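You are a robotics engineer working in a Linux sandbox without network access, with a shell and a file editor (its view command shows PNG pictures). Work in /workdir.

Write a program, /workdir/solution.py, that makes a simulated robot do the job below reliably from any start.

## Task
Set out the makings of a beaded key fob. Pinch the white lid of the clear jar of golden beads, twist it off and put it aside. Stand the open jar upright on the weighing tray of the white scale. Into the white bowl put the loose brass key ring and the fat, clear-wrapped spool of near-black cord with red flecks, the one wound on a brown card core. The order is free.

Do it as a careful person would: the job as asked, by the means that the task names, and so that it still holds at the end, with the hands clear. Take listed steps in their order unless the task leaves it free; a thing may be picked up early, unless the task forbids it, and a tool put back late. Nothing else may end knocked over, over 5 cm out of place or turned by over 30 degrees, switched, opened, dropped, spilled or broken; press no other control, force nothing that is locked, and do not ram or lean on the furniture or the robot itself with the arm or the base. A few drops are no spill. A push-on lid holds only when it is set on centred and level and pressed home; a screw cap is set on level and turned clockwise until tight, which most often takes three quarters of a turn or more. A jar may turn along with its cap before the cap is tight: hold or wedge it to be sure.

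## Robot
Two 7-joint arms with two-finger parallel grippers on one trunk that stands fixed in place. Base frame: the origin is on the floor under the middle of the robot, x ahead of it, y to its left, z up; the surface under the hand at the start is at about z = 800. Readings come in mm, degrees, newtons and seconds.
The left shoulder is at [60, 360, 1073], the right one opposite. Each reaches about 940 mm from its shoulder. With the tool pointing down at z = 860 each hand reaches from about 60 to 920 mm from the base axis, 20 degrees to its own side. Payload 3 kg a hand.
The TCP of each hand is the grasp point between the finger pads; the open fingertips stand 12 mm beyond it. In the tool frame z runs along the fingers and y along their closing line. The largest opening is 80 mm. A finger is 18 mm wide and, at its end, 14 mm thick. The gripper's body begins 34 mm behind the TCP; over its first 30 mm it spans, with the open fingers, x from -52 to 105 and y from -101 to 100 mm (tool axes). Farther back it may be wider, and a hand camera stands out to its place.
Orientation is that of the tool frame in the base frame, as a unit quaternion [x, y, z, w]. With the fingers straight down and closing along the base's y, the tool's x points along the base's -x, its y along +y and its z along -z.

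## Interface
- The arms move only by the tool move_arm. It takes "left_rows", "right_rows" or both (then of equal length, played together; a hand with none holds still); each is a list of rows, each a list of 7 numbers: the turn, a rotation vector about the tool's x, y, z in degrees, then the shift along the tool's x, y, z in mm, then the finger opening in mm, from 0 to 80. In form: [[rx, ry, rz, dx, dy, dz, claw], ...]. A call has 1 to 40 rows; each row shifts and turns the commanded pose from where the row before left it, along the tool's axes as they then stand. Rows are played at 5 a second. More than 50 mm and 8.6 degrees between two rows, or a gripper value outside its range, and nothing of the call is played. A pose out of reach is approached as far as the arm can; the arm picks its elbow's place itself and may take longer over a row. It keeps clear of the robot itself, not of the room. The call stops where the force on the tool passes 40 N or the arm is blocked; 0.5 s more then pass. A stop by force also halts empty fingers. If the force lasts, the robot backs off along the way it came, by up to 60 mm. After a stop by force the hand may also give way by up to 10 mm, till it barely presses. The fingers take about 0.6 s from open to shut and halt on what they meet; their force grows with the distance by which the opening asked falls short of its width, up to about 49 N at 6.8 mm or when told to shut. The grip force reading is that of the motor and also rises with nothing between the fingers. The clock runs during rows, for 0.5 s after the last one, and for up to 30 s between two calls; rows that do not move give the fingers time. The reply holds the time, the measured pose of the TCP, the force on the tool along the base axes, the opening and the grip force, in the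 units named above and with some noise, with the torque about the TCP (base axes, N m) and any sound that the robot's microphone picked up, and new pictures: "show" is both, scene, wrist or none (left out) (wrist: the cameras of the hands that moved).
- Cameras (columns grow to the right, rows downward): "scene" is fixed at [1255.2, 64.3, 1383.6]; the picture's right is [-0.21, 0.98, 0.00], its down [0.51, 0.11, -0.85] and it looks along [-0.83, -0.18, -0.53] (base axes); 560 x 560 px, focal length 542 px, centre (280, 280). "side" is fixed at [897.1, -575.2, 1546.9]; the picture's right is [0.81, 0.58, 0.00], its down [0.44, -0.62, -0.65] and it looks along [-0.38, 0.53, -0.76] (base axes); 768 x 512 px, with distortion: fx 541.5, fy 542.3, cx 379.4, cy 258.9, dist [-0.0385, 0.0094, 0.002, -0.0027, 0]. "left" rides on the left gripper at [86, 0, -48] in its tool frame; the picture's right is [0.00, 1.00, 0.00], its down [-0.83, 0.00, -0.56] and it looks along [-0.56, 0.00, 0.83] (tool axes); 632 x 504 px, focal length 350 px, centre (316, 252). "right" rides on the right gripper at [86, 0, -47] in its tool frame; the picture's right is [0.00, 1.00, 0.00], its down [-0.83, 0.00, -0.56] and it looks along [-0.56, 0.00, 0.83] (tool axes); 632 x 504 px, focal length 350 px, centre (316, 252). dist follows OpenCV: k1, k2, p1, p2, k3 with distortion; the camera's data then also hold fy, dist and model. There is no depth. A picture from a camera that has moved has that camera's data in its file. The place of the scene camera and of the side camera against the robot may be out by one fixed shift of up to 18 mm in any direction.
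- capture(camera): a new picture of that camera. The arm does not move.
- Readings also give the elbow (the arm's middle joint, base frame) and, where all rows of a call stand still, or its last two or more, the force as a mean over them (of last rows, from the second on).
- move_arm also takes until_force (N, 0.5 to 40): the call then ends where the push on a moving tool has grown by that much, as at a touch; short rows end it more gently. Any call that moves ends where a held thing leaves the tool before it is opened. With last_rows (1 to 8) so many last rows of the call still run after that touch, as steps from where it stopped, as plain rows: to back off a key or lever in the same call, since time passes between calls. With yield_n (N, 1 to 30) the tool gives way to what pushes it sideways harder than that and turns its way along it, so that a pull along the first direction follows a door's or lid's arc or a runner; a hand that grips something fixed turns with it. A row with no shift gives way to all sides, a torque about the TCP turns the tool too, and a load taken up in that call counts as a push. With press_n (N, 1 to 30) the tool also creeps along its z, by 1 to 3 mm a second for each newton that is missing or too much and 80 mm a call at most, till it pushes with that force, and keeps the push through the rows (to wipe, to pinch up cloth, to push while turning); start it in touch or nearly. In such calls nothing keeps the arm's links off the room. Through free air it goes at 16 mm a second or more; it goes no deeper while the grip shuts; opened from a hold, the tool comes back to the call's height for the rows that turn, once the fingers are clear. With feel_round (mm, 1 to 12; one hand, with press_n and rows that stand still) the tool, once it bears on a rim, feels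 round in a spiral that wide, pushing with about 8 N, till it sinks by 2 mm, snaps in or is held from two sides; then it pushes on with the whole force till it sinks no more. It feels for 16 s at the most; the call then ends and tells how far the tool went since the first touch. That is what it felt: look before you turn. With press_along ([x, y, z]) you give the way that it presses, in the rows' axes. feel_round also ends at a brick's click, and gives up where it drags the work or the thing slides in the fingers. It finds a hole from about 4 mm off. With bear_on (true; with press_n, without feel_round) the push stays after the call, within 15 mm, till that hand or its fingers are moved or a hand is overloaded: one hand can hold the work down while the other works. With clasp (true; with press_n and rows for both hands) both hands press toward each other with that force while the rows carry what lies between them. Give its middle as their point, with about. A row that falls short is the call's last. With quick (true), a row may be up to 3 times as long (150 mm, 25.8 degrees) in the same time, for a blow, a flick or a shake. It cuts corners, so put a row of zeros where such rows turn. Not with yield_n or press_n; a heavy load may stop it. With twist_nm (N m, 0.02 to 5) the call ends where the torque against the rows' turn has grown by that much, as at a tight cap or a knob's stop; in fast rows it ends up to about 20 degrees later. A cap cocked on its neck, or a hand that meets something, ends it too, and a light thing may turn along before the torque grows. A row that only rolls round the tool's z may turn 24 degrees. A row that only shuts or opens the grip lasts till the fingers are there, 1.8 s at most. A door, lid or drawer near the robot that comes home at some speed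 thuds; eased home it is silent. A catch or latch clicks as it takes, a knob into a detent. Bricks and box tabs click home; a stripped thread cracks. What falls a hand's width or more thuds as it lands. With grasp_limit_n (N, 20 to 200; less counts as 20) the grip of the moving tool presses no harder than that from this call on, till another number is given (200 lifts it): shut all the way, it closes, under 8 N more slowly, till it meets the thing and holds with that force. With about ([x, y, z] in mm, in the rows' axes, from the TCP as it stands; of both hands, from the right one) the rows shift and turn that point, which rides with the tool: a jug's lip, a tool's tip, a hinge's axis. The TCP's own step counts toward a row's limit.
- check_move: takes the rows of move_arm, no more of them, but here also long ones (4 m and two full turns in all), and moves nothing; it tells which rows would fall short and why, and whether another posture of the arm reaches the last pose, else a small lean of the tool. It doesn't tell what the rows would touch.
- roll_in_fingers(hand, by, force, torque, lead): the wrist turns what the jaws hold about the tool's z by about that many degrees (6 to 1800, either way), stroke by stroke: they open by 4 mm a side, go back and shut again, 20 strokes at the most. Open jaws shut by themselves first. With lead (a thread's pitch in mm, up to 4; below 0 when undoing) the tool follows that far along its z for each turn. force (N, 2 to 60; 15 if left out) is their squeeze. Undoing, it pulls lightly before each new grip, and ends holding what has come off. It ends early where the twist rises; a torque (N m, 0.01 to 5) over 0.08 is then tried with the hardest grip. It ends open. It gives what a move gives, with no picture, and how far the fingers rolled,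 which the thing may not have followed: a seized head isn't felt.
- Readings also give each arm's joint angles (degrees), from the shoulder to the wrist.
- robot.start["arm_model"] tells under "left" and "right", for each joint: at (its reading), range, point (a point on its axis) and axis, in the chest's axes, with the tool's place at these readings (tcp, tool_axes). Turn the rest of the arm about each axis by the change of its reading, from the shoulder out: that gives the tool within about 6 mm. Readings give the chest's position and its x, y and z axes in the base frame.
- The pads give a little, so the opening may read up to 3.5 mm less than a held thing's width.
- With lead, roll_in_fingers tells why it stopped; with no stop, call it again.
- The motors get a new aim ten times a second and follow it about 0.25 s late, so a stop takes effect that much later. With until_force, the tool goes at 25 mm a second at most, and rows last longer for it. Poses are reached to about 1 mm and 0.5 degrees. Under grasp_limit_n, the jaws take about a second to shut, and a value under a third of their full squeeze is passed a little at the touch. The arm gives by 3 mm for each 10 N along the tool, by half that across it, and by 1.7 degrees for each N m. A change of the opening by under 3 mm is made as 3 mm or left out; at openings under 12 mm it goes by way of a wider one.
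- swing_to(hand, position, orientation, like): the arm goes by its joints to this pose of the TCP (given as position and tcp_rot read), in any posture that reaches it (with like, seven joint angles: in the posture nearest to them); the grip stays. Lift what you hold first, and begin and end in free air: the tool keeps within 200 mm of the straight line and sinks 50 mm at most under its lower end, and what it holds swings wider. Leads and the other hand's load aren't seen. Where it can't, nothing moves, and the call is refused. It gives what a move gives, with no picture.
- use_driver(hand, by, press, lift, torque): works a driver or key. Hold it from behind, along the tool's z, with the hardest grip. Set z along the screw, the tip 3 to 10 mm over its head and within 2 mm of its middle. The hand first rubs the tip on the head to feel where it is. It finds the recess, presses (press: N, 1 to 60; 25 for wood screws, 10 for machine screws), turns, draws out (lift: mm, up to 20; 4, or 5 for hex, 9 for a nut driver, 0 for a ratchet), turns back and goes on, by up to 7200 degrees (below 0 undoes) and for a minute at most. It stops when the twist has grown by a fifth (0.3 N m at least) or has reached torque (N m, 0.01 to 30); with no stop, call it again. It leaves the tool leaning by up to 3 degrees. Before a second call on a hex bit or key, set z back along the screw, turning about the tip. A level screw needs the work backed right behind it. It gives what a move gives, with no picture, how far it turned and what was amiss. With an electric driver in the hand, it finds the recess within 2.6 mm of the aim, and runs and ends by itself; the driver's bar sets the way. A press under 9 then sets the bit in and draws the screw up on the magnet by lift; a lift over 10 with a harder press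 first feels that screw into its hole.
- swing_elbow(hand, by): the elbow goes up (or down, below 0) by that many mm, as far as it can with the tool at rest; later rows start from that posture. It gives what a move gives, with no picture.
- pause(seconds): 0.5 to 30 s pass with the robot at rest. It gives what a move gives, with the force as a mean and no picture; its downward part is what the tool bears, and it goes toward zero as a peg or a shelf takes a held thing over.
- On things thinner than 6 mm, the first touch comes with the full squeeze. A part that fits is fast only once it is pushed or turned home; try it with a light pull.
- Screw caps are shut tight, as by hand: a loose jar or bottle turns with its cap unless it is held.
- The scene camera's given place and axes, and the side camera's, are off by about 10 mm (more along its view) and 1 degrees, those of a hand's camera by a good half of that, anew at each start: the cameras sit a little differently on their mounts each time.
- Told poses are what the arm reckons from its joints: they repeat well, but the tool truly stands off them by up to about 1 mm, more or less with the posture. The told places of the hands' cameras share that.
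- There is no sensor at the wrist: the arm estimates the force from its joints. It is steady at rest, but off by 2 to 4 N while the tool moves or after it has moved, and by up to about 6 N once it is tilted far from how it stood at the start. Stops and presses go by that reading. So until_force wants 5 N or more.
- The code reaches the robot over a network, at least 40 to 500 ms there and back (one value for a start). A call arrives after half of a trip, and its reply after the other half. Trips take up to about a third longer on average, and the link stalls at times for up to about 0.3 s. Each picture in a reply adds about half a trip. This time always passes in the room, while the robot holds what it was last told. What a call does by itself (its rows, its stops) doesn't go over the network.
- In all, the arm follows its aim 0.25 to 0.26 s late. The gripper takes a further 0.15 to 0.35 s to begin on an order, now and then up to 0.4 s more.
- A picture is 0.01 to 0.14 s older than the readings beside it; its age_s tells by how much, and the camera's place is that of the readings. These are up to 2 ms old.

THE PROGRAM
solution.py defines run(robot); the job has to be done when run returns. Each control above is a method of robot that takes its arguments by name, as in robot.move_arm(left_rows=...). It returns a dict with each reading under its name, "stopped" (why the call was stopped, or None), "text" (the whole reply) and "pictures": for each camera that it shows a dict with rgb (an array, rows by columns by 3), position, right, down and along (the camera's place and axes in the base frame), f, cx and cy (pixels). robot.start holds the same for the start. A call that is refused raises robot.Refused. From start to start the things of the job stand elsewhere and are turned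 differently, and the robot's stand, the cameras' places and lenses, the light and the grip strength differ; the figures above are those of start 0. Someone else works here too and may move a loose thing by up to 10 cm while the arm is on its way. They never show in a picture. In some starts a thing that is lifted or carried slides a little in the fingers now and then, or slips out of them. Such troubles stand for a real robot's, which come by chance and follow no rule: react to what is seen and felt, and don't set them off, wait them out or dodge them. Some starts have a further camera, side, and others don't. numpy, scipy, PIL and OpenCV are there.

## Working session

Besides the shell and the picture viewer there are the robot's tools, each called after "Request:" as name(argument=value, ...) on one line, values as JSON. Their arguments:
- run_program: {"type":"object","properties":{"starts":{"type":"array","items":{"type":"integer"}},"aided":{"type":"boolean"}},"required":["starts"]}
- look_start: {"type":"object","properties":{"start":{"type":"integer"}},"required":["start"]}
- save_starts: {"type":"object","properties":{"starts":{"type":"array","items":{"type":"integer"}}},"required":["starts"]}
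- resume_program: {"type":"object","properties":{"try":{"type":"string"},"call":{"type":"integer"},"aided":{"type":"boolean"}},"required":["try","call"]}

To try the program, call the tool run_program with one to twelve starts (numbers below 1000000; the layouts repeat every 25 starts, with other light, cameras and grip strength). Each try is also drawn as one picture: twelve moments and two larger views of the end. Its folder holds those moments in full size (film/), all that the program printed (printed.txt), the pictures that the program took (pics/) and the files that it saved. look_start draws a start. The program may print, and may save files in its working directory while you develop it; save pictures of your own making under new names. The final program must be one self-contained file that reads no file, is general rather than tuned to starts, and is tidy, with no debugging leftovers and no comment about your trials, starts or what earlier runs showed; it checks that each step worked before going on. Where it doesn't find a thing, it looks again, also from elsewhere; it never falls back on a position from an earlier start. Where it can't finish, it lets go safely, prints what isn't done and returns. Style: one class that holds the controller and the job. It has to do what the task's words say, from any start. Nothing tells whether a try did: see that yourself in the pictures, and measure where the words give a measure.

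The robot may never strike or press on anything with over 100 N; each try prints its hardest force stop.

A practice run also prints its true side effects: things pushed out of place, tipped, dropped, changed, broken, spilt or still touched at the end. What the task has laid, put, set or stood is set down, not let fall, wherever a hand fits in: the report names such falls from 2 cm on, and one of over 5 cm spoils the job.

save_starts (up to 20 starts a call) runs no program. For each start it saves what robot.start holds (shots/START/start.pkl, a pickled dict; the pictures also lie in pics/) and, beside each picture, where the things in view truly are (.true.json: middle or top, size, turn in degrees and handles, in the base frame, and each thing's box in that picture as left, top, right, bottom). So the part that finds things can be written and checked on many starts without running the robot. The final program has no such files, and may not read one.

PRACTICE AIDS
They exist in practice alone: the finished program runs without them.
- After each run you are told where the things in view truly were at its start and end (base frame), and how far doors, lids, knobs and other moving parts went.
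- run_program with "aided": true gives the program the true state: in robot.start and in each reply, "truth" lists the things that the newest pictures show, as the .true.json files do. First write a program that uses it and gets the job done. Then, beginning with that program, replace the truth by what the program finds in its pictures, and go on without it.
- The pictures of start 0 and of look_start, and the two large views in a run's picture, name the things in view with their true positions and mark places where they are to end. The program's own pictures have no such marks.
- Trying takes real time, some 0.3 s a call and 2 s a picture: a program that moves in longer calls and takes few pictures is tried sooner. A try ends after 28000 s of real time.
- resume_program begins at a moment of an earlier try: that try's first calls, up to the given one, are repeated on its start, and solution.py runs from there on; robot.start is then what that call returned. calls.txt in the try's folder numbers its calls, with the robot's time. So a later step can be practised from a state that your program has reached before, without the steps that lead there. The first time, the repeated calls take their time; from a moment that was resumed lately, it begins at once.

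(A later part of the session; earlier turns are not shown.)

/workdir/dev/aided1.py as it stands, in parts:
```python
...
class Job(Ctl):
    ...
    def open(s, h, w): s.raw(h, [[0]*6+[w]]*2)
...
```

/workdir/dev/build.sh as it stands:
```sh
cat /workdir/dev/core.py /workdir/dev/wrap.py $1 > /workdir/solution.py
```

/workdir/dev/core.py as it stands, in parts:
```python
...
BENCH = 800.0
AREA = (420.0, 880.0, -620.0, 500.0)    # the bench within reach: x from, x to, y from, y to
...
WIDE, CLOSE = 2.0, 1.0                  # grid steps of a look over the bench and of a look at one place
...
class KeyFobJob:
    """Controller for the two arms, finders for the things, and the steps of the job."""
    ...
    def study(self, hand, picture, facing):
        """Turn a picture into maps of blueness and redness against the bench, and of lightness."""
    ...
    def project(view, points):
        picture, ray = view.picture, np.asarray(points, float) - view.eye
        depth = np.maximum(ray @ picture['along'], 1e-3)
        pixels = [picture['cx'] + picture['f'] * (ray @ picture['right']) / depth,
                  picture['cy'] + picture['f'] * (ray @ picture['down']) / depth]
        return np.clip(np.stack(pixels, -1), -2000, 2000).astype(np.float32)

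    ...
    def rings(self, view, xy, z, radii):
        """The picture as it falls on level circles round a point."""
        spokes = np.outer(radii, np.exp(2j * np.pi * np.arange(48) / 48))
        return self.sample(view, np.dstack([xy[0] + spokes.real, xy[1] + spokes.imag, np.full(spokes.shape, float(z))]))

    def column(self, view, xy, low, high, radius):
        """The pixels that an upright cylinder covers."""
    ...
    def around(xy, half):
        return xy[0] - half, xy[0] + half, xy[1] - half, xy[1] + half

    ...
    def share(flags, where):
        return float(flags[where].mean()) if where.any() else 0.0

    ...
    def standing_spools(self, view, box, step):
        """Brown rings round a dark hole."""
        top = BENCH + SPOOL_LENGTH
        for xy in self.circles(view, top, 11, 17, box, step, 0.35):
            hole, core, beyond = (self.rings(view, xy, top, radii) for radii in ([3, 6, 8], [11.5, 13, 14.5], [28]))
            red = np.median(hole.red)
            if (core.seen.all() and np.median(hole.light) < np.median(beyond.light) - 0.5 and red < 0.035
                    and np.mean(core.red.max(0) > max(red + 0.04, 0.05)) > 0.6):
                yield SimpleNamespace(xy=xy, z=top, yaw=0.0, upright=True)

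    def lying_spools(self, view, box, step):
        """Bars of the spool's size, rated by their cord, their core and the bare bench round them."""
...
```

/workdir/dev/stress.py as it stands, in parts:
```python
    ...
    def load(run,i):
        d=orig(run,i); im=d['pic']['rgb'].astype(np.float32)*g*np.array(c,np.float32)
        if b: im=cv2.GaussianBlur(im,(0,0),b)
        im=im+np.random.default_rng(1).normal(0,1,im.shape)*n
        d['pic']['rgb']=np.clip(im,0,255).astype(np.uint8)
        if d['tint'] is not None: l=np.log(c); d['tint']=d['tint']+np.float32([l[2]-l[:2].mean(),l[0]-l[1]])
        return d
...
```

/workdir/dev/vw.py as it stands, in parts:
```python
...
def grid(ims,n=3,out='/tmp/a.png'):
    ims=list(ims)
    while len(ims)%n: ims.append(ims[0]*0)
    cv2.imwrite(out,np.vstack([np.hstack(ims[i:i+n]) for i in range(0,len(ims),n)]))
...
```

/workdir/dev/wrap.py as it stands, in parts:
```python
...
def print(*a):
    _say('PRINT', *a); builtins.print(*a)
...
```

View /tmp/a.png

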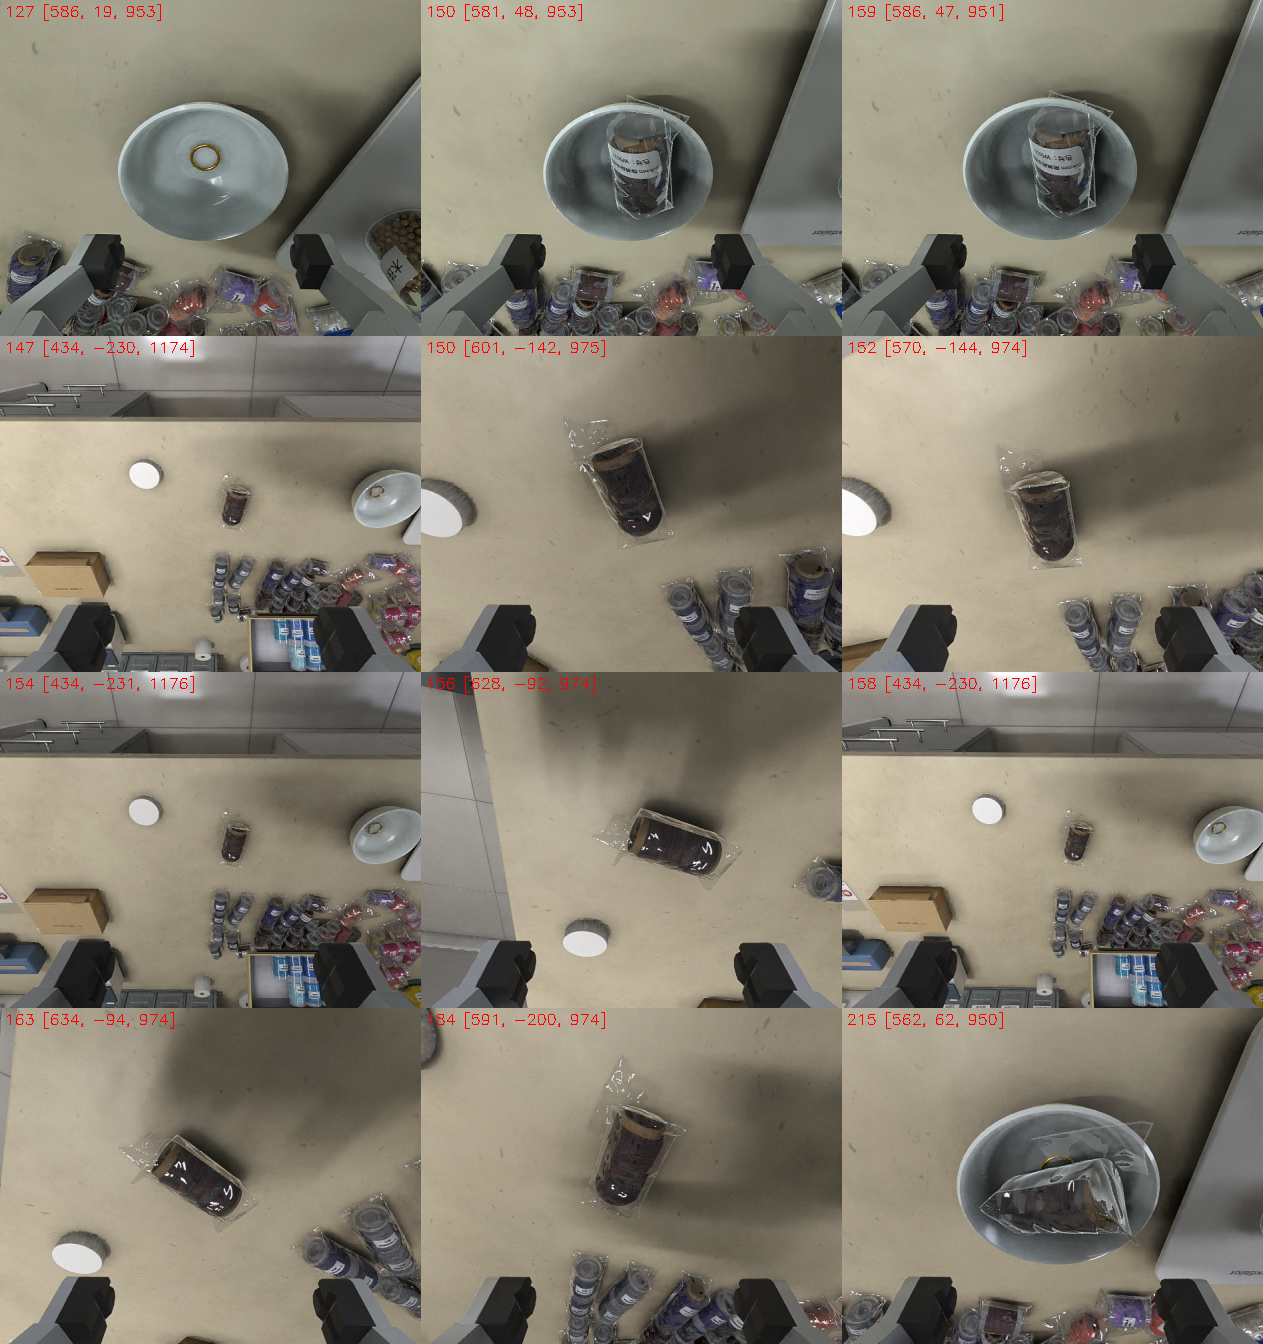

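```bash
cd /workdir; cat > dev/sp.py <<'E'
import sys,glob,json,cv2,numpy as np
sys.path.insert(0,'/workdir/dev')
import core
from core import *
from types import SimpleNamespace as NS
def pic(run,n):
    f=glob.glob(f'/workdir/runs/{run}/pics/{int(n):03d}_right.png')[0]
    j=json.load(open(f[:-3]+'json'))
    p={k:(np.array(v) if isinstance(v,list) else v) for k,v in j.items()}; p['rgb']=cv2.imread(f)[...,::-1].copy()
    y=p['right']; x=-0.83*p['down']-0.56*p['along']; x/=np.linalg.norm(x); z=np.cross(x,y)
    R=Rotation.from_matrix(np.stack([x,y,z],1)); tcp=p['position']-R.apply([86,0,-47])
    return p,R,tcp
def job(run,mod=core):
    J=mod.KeyFobJob(NS(start={}))
    n=sorted(int(f[-13:-10]) for f in glob.glob(f'/workdir/runs/{run}/pics/*_right.png'))[1]
    p,R,_=pic(run,n); J.study('right',p,R); return J
if __name__=='__main__':
    run=sys.argv[1]; J=job(run)
    for n in sys.argv[2:]:
        p,R,tcp=pic(run,n); v=J.study('right',p,R)
        box,step=(AREA,WIDE) if tcp[2]>1050 else (J.around(tcp[:2],30),CLOSE)
        print(n,np.round(tcp),'up',[np.round(s.xy) for s in J.standing_spools(v,box,step)],[(np.round(s.xy).tolist(),s.yaw,round(float(s.merit),2)) for s in sorted(J.lying_spools(v,box,step),key=lambda s:-s.merit)[:3]])
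E
python3 dev/sp.py 059_start194 111 114 129 131 147 150 152 154 156 158 161 163 175 177 180 182 184
```

```text
111 [ 650. -230. 1129.] up [] [([722.0, -288.0], 0.0, 2.05), ([861.0, 4.0], -70.0, 1.43)]
114 [ 715. -291.  928.] up [] [([727.0, -288.0], -5.0, 2.05)]
129 [ 650. -232. 1127.] up [array([ 694., -310.])] [([684.0, -309.0], -20.0, 2.01), ([861.0, 4.0], -70.0, 1.42)]
131 [ 691. -312.  928.] up [] [([694.0, -309.0], -20.0, 2.02)]
147 [ 521. -230. 1128.] up [] [([680.0, -183.0], -10.0, 2.12), ([844.0, 4.0], -90.0, 1.39), ([504.0, -336.0], -90.0, 1.23)]
150 [ 676. -185.  928.] up [array([ 656., -174.])] [([680.0, -188.0], -10.0, 2.04)]
152 [ 651. -174.  927.] up [array([ 648., -175.])] []
154 [ 520. -231. 1129.] up [] [([680.0, -183.0], -10.0, 2.13), ([842.0, 4.0], -90.0, 1.36), ([504.0, -340.0], -90.0, 1.15)]
156 [ 643. -177.  928.] up [] []
158 [ 520. -230. 1129.] up [] [([680.0, -183.0], -10.0, 2.13), ([844.0, 4.0], -90.0, 1.39), ([504.0, -332.0], -90.0, 1.16)]
161 [ 675. -186.  927.] up [array([ 681., -172.]), array([ 661., -168.])] [([676.0, -192.0], -10.0, 2.04)]
163 [ 677. -169.  928.] up [array([ 681., -168.])] []
175 [ 521. -229. 1129.] up [] [([680.0, -183.0], -10.0, 2.13), ([842.0, 4.0], -90.0, 1.36), ([504.0, -336.0], -90.0, 1.13)]
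177 [ 676. -185.  928.] up [] [([679.0, -186.0], -10.0, 2.07)]
180 [ 646. -184.  928.] up [array([ 646., -185.])] []
182 [ 520. -229. 1130.] up [] [([682.0, -185.0], -10.0, 2.12), ([844.0, 4.0], -90.0, 1.38)]
184 [ 676. -185.  927.] up [] [([679.0, -184.0], -10.0, 2.07)]
```

```bash
cd /workdir; grep -l "'upright': True" runs/*/log.txt | tr '\n' ' '; echo; grep -c tip_spool runs/*/log.txt | grep -v ':0'; for f in $(grep -l "tip_spool" runs/*/log.txt); do echo $f; grep -B1 "'upright': True" $f | grep look | tr '\n' ' '; grep "tip_spool.grip" $f | cut -c1-130; done
```

```text
runs/011_start8/log.txt runs/012_start8/log.txt runs/013_start8/log.txt runs/014_start8/log.txt runs/015_start58/log.txt runs/015_start63/log.txt runs/017_start79/log.txt runs/020_start93/log.txt runs/020_start95/log.txt runs/024_start91/log.txt runs/040_start149/log.txt runs/048_start179/log.txt runs/049_start179/log.txt runs/050_start179/log.txt 
runs/011_start8/log.txt:4
runs/012_start8/log.txt:24
runs/013_start8/log.txt:6
runs/014_start8/log.txt:8
runs/011_start8/log.txt
#7 look r #9 look r #12 look r #14 look r #22 look r #24 look r #38 look r #42 look r #44 look r #46 202.3 r tip_spool.grip.fingers 2 [606.3, -134.0, 863.3] [0, 0, 0] F [-0.8, 0.6, 0.7] o 35.8 48.3 
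runs/012_start8/log.txt
#6 look r #8 look r #12 look r #28 look r #30 look r #34 look r #41 look r #52 look r #54 look r #58 look r #65 look r #76 look r #78 look r #82 look r #90 look r #102 look r #104 look r #108 look r #115 look r #126 look r #128 look r #132 look r #14 167.3 r tip_spool.grip.fingers 2 [609.7, -136.6, 859.4] [0, 0, -60] F [-0.6, 0.6, 0.1] o 35.9 47.6 
#36 200.2 r tip_spool.grip.fingers 2 [574.0, -73.2, 859.4] [0, 0, 120] F [0.0, 0.2, -0.4] o 35.9 47.9 
#60 247.6 r tip_spool.grip.fingers 2 [610.5, -133.9, 858.6] [0, 0, -60] F [0.5, -0.3, -0.3] o 35.9 47.7 
#85 293.8 r tip_spool.grip.fingers 2 [575.7, -71.9, 859.6] [0, 0, 120] F [-0.8, -0.3, 0.2] o 35.9 48.0 
#110 340.2 r tip_spool.grip.fingers 2 [612.7, -134.6, 858.0] [0, 0, -90] F [-0.5, 0.4, 0.5] o 35.9 47.9 
#135 387.9 r tip_spool.grip.fingers 2 [613.6, -64.8, 859.8] [0, 0, 60] F [-1.0, -0.3, 0.3] o 55.4 47.4 
runs/013_start8/log.txt
#6 look r #8 look r #12 look r #15 169.2 r tip_spool.grip.fingers 2 [610.9, -134.9, 864.3] [0, 30, -60] F [-1.8, -1.0, 4.2] o 35.8 48.2 
runs/014_start8/log.txt
#6 look r #8 look r #12 look r #15 169.8 r tip_spool.grip.fingers 2 [610.2, -134.8, 862.2] [0, 35, -90] F [-0.2, -0.8, 0.1] o 35.8 48.4 
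```

```bash
cd /workdir; for r in 015_start58 015_start63 017_start79 020_start93 020_start95 024_start91 040_start149; do echo $r; grep -A3 -B1 "'upright': True" runs/$r/log.txt | grep "spot\|look" | cut -c1-140 | head -8; done; cat dev/vw.py | head -40; cat dev/stress.py | head -50
```

```text
015_start58
#144 look r
      spot ['right', 'spool'] -> {'xy': [754.12, -195.87], 'z': 868.0, 'yaw': 0.0, 'upright': True} 
#146 look r
      spot ['right', 'spool'] -> None 
#150 look r
      spot ['right', 'spool'] -> {'xy': [754.2, -195.87], 'z': 868.0, 'yaw': 0.0, 'upright': True} 
#152 look r
      spot ['right', 'spool'] -> None 
015_start63
#80 look r
      spot ['right', 'spool'] -> {'xy': [659.75, -354.13], 'z': 868.0, 'yaw': 0.0, 'upright': True} 
#82 look r
      spot ['right', 'spool'] -> {'xy': [660.3, -334.72], 'z': 868.0, 'yaw': 5.0, 'upright': False, 'merit': 1.98} 
017_start79
#83 look r
      spot ['right', 'spool'] -> {'xy': [663.4, -351.48], 'z': 868.0, 'yaw': 0.0, 'upright': True} 
#85 look r
      spot ['right', 'spool'] -> {'xy': [672.43, -338.18], 'z': 868.0, 'yaw': 5.0, 'upright': False, 'merit': 1.8} 
020_start93
#99 look r
      spot ['right', 'spool'] -> {'xy': [620.41, -162.9], 'z': 868.0, 'yaw': 0.0, 'upright': True} 
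#101 look r
      spot ['right', 'spool'] -> None 
020_start95
#96 look r
      spot ['right', 'spool'] -> {'xy': [616.33, -109.85], 'z': 868.0, 'yaw': 0.0, 'upright': True} 
#98 look r
      spot ['right', 'spool'] -> {'xy': [628.36, -123.55], 'z': 868.0, 'yaw': 5.0, 'upright': False, 'merit': 2.03} 
024_start91
#14 look r
      spot ['right', 'spool'] -> {'xy': [685.5, -214.41], 'z': 868.0, 'yaw': 0.0, 'upright': True} 
#16 look r
      spot ['right', 'spool'] -> {'xy': [695.91, -190.86], 'z': 868.0, 'yaw': -55.0, 'upright': False, 'merit': 2.07} 
040_start149
      spot ['right', 'closed jar'] -> {'xy': [665.97, -238.24], 'z': 896.0, 'yaw': 0.0} 
      spot ['right', 'spool'] -> {'xy': [742.57, -318.12], 'z': 868.0, 'yaw': 0.0, 'upright': True} 
      spot ['right', 'bowl'] -> {'xy': [671.97, 42.12], 'z': 846.0, 'yaw': 0.0} 
import pickle,glob,sys,cv2,numpy as np,os
from types import SimpleNamespace as NS
from scipy.spatial.transform import Rotation as Rot
import core
def load(run,n):
    f=glob.glob(f'/workdir/runs/{run}/view_{int(n):03d}.pkl')[0]
    d=pickle.load(open(f,'rb')); d['pic']['rgb']=cv2.imdecode(d['pic']['rgb'],1); d['name']=f.split('/')[-2]+' #'+str(n); return d
def job(d,mod=core):
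    J=mod.KeyFobJob(NS(start={})); J.seen=dict(d['seen'])
    if d['offset'] is not None: J.offset[d['cam']]=d['offset']
    if d['tint'] is not None: J.tint[d['cam']]=d['tint']
    v=J.study(d['cam'],d['pic'],Rot.from_matrix(d['pose'][1])); J.look=lambda h:v
    return J,v
def allviews(pat):
    for f in sorted(glob.glob(f'/workdir/runs/{pat}/view_*.pkl')): yield load(f.split('/')[-2],f[-7:-4])
def grid(ims,n=3,out='/tmp/a.png'):
    ims=list(ims)
    while len(ims)%n: ims.append(ims[0]*0)
    cv2.imwrite(out,np.vstack([np.hstack(ims[i:i+n]) for i in range(0,len(ims),n)]))
if __name__=='__main__':
    ims=[]
    for a in sys.argv[1:]:
        run,ns=a.split(':')
        for n in ns.split(','):
            d=load(run,n); im=d['pic']['rgb'][...,::-1].copy(); cv2.putText(im,d['name'],(4,16),0,0.5,(0,255,255),1); ims.append(im)
    grid(ims)
import ev,sys,numpy as np,cv2,vw
from multiprocessing import Pool
P={'bright':(1.18,(1,1,1),0,0),'dark':(0.8,(1,1,1),0,2),'warm':(1,(1.04,1,0.95),0,0),'cool':(1.05,(0.96,1,1.05),0,0),'blur':(1,(1,1,1),0.9,0),'grain':(1,(1,1,1),0,5)}
orig=vw.load
def work(a):
    f,k=a; g,c,b,n=P[k]
    def load(run,i):
        d=orig(run,i); im=d['pic']['rgb'].astype(np.float32)*g*np.array(c,np.float32)
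        if b: im=cv2.GaussianBlur(im,(0,0),b)
        im=im+np.random.default_rng(1).normal(0,1,im.shape)*n
        d['pic']['rgb']=np.clip(im,0,255).astype(np.uint8)
        if d['tint'] is not None: l=np.log(c); d['tint']=d['tint']+np.float32([l[2]-l[:2].mean(),l[0]-l[1]])
        return d
    ev.load=load
    return ev.one(f)
if __name__=='__main__':
    cv2.setNumThreads(1)
    fs=ev.files(sys.argv[2:])
    with Pool() as pool:
        for k in sys.argv[1].split(','):
            R=sum(pool.map(work,[(f,k) for f in fs]),[])
            print('==',k,sum(r[2]=='hit' for r in R),'hits')
            for key in sorted({r[:2] for r in R}):
                for kk in ('miss','false'):
                    L=[r[4].replace('_start','/').replace(' ','') for r in R if r[:2]==key and r[2]==kk]
                    if L: print('  ',*key,kk,len(L),' '.join(L[:5]))
```

```bash
cd /workdir; cat > dev/up.py <<'E'
import sys,glob,pickle; sys.path.insert(0,'/workdir/dev')
from sp import *
import vw
from multiprocessing import Pool
def feats(J,v,s):
    top=868; xy=s.xy
    blue,red,light=np.moveaxis(v.maps,-1,0)
    side=J.column(v,xy,BENCH+4,top,14)&~J.column(v,xy,top,top,19)
    halo=J.column(v,xy,BENCH,top,36)&~J.column(v,xy,BENCH,top,24)
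    ref=np.percentile(light[J.column(v,xy,BENCH,top,50)],70)
    dark=light<ref-0.55; odd=np.hypot(blue/0.1,red/0.06)>1
    return [round(x,2) for x in (J.share(dark|odd,side),J.share(dark,side),J.share(dark,halo),J.share(dark&odd,halo))]+[int(side.sum())]
def crop(J,v,s,txt):
    u,w=J.project(v,np.array([*s.xy,845.])); r=int(350*80/np.linalg.norm(v.eye-[*s.xy,845]))
    im=v.picture['rgb'][...,::-1].copy()
    m=J.column(v,s.xy,BENCH,868,18).astype(np.uint8); cv2.drawContours(im,cv2.findContours(m,0,1)[0],-1,(0,255,0),1)
    im=cv2.copyMakeBorder(im,200,200,200,200,0)[int(w)+200-r:int(w)+200+r,int(u)+200-r:int(u)+200+r]
    im=cv2.resize(im,(150,150)); 
    for i,t in enumerate(txt): cv2.putText(im,t,(2,10+132*i),0,0.33,(0,255,255),1)
    return im
def one(J,v,tcp,name):
    box,step=(AREA,WIDE) if tcp[2]>1050 else (J.around(tcp[:2],30),CLOSE)
    out=[]
    ups=list(J.standing_spools(v,box,step))
    if not ups: return out
    ly=[s for s in J.lying_spools(v,box,step)]
    for s in ups:
        if s.xy[0]>800: continue
        m=max([l.merit for l in ly if np.linalg.norm(l.xy-s.xy)<60],default=0)
        f=feats(J,v,s); out.append((name,step,f,round(float(m),2),crop(J,v,s,[name,' '.join(map(str,f[:4]))+' %.1f'%m])))
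    return out
def pos(f):
    d=vw.load(f.split('/')[-2],f[-7:-4])
    if d['cam']!='right' or d['load']: return []
    J,v=vw.job(d); return one(J,v,d['pose'][0],d['name'].replace('_start','/'))
def neg(run):
    J=job(run); out=[]
    for f in sorted(glob.glob(f'/workdir/runs/{run}/pics/*_right.png'))[1:]:
        n=int(f[-13:-10]); p,R,tcp=pic(run,n)
        if tcp[2]>1050 or abs(tcp[2]-928)<4: out+=one(J,J.study('right',p,R),tcp,run.replace('_start','/')+f' {n}')
    return out
if __name__=='__main__':
    cv2.setNumThreads(1)
    with Pool() as pool:
        P=sum(pool.map(pos,sorted(glob.glob('/workdir/runs/01[1-4]_start8/view_*.pkl'))),[])
        N=sum(pool.map(neg,[d.split('/')[-1] for p in ('043','045','051','059') for d in sorted(glob.glob(f'/workdir/runs/{p}_*'))]),[])
    print(len(P),len(N)); pickle.dump((P,N),open('/tmp/pn.pkl','wb'))
    vw.grid([x[-1] for x in P],8,'/tmp/p.png'); vw.grid([x[-1] for x in N[:72]],8,'/tmp/n.png')
E
time python3 dev/up.py
```

```text
60 19
real	0m38.480s
user	1m9.908s
sys	0m1.190s
```

View /tmp/p.png

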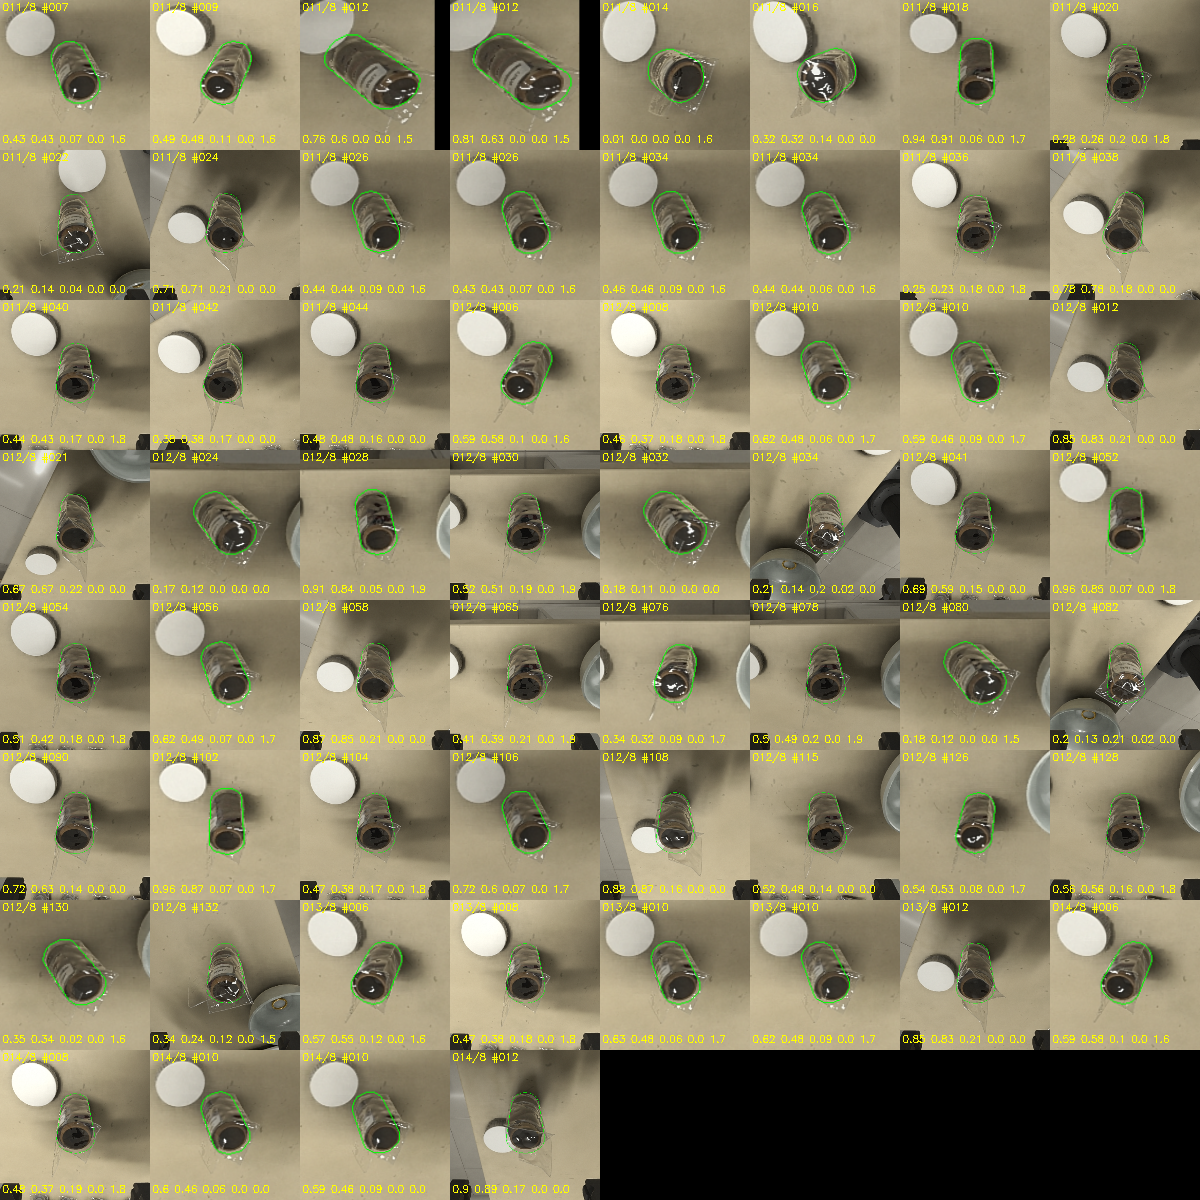

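View /tmp/n.png

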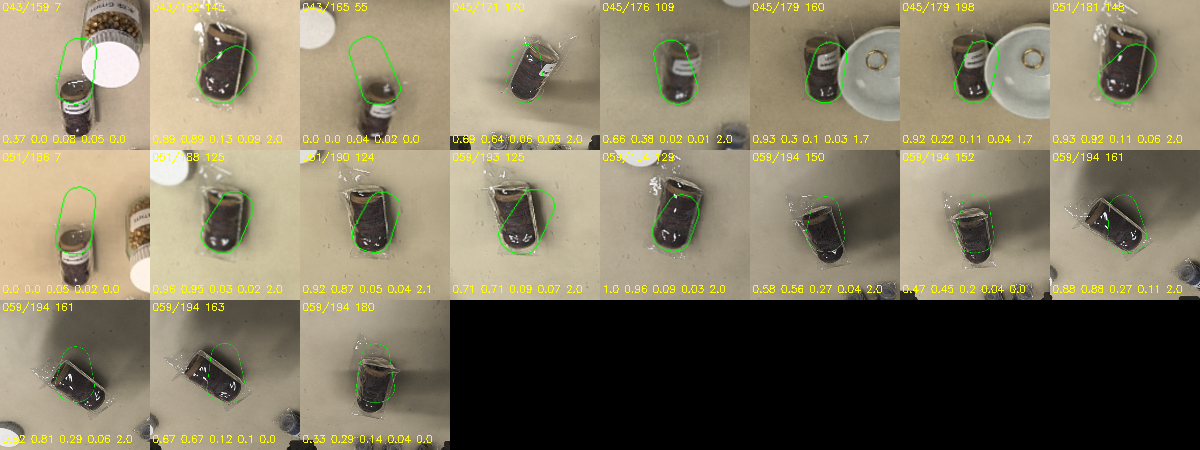

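```bash
cd /workdir; python3 - <<'E'
s=open('dev/up.py').read()
a=s.index('def feats'); b=s.index('def crop')
s=s[:a]+'''def feats(J,v,s):
    hole,core=(J.rings(v,s.xy,868,r) for r in ([3,6,8],[11.5,13,14.5]))
    red,blue,light=np.median(hole.red),np.median(hole.blue),np.median(hole.light)
    k=core.red.argmax(0); i=np.arange(48)
    cr,cb,cl=core.red[k,i],core.blue[k,i],core.light[k,i]
    brown=(core.red>max(red+0.04,0.05))
    return [round(float(x),2) for x in (np.median(cb),np.median(cb)-blue,np.median(cl)-light,red,blue,brown.any(0).mean(),(brown&(core.blue<0.03)).any(0).mean(),(brown&(core.blue<blue-0.05)).any(0).mean())]
'''+s[b:]
s+='''
    for nm,L in (('P',P),('N',N)):
      for st in (1,2):
        A=np.array([x[2]+[x[3]] for x in L if x[1]==st]); print(nm,st,len(A)); print(np.round(np.percentile(A,[0,10,50,90,100],axis=0),2))
    for x in N: print(x[:4])
'''
open('dev/up.py','w').write(s)
E
python3 dev/up.py
```

```text
60 19
P 1 29
[[-0.15 -0.23  0.18 -0.03  0.06  0.71  0.71  0.71  0.  ]
 [-0.13 -0.22  0.35 -0.02  0.08  0.75  0.75  0.75  0.  ]
 [-0.12 -0.21  0.55 -0.01  0.09  0.83  0.83  0.83  0.  ]
 [-0.08 -0.18  0.65 -0.01  0.11  0.94  0.94  0.94  1.83]
 [-0.06 -0.16  0.69  0.01  0.12  0.96  0.96  0.96  1.89]]
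P 2 31
[[-0.14 -0.24 -0.01 -0.06  0.02  0.6   0.6   0.6   0.  ]
 [-0.13 -0.21  0.14 -0.03  0.04  0.71  0.71  0.71  0.  ]
 [-0.09 -0.16  0.28 -0.01  0.08  0.9   0.9   0.9   1.64]
 [-0.07 -0.15  0.33  0.01  0.12  1.    1.    1.    1.74]
 [-0.06 -0.13  0.34  0.02  0.19  1.    1.    1.    1.86]]
N 1 7
[[ 0.02 -0.09  0.02 -0.01  0.1   0.6   0.15  0.44  0.  ]
 [ 0.03 -0.09  0.02 -0.01  0.12  0.6   0.19  0.44  0.  ]
 [ 0.06 -0.09  0.11  0.01  0.14  0.67  0.31  0.5   2.01]
 [ 0.06 -0.07  0.15  0.01  0.15  0.76  0.37  0.61  2.04]
 [ 0.06 -0.07  0.16  0.02  0.15  0.81  0.4   0.71  2.04]]
N 2 12
[[-0.1  -0.12 -0.11  0.01 -0.05  0.6   0.21  0.44  0.  ]
 [-0.1  -0.12 -0.1   0.01 -0.01  0.6   0.22  0.48  0.  ]
 [ 0.04 -0.1  -0.04  0.02  0.14  0.62  0.42  0.59  1.99]
 [ 0.07 -0.06  0.15  0.02  0.15  0.67  0.62  0.65  2.03]
 [ 0.09 -0.05  0.3   0.03  0.16  0.73  0.62  0.67  2.08]]
('043/159 7', 2.0, [-0.1, -0.11, 0.16, 0.02, 0.0, 0.6, 0.6, 0.6], 0.0)
('043/162 145', 2.0, [0.05, -0.09, -0.04, 0.02, 0.14, 0.62, 0.29, 0.58], 2.03)
('043/165 55', 2.0, [-0.1, -0.05, 0.3, 0.01, -0.05, 0.62, 0.62, 0.52], 0.0)
('045/171 170', 1.0, [0.02, -0.09, 0.13, 0.01, 0.1, 0.65, 0.4, 0.5], 2.01)
('045/176 109', 2.0, [0.03, -0.1, -0.05, 0.02, 0.13, 0.62, 0.46, 0.54], 2.02)
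('045/179 160', 2.0, [0.04, -0.11, -0.04, 0.01, 0.15, 0.73, 0.46, 0.67], 1.73)
('045/179 198', 2.0, [0.04, -0.12, -0.03, 0.01, 0.16, 0.67, 0.4, 0.65], 1.72)
('051/181 148', 2.0, [0.06, -0.08, -0.1, 0.01, 0.14, 0.67, 0.27, 0.6], 2.0)
('051/186 7', 2.0, [-0.1, -0.09, 0.09, 0.02, -0.01, 0.62, 0.62, 0.62], 0.0)
('051/188 125', 2.0, [0.04, -0.1, -0.11, 0.03, 0.14, 0.65, 0.44, 0.6], 1.98)
('051/190 124', 2.0, [0.09, -0.06, -0.05, 0.02, 0.15, 0.62, 0.21, 0.44], 2.08)
('059/193 125', 2.0, [0.03, -0.12, -0.07, 0.02, 0.14, 0.6, 0.31, 0.56], 2.02)
('059/194 129', 2.0, [0.07, -0.08, -0.06, 0.01, 0.15, 0.65, 0.21, 0.48], 2.01)
('059/194 150', 1.0, [0.06, -0.07, 0.08, 0.01, 0.14, 0.67, 0.21, 0.44], 2.04)
('059/194 152', 1.0, [0.05, -0.08, 0.11, 0.01, 0.13, 0.69, 0.35, 0.52], 0.0)
('059/194 161', 1.0, [0.06, -0.09, 0.02, -0.01, 0.15, 0.73, 0.33, 0.54], 2.04)
('059/194 161', 1.0, [0.06, -0.07, 0.16, 0.02, 0.14, 0.6, 0.15, 0.5], 2.04)
('059/194 163', 1.0, [0.06, -0.09, 0.02, -0.01, 0.15, 0.81, 0.31, 0.71], 0.0)
('059/194 180', 1.0, [0.04, -0.09, 0.14, 0.0, 0.13, 0.6, 0.31, 0.44], 0.0)
```

```bash
cd /workdir; python3 - <<'E'
s=open('dev/core.py').read()
old='''            red = np.median(hole.red)
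            if (core.seen.all() and np.median(hole.light) < np.median(beyond.light) - 0.5 and red < 0.035
                    and np.mean(core.red.max(0) > max(red + 0.04, 0.05)) > 0.6):
'''
new='''            red, dark = np.median(hole.red), np.median(hole.light) < np.median(beyond.light) - 0.5
            brown = (core.red > max(red + 0.04, 0.05)) & (core.blue < 0.03)
            if core.seen.all() and dark and red < 0.035 and brown.any(0).mean() > 0.6:
'''
assert old in s
open('dev/core.py','w').write(s.replace(old,new))
E
awk 'length>120' dev/core.py; python3 dev/up.py 2>&1 | grep -v '^ \[\|^\[' | head; python3 dev/sp.py 059_start194 150 161; cp dev/core.py dev/core_v60.py; cp dev/core.py solution.py
```

```text
60 3
P 1 29
P 2 31
N 1 0
Traceback (most recent call last):
  File "/workdir/dev/up.py", line 51, in <module>
    A=np.array([x[2]+[x[3]] for x in L if x[1]==st]); print(nm,st,len(A)); print(np.round(np.percentile(A,[0,10,50,90,100],axis=0),2))
                                                                                          ~~~~~~~~~~~~~^^^^^^^^^^^^^^^^^^^^^^^^^^^
150 [ 676. -185.  928.] up [] [([680.0, -188.0], -10.0, 2.04)]
161 [ 675. -186.  927.] up [] [([676.0, -192.0], -10.0, 2.04)]
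```

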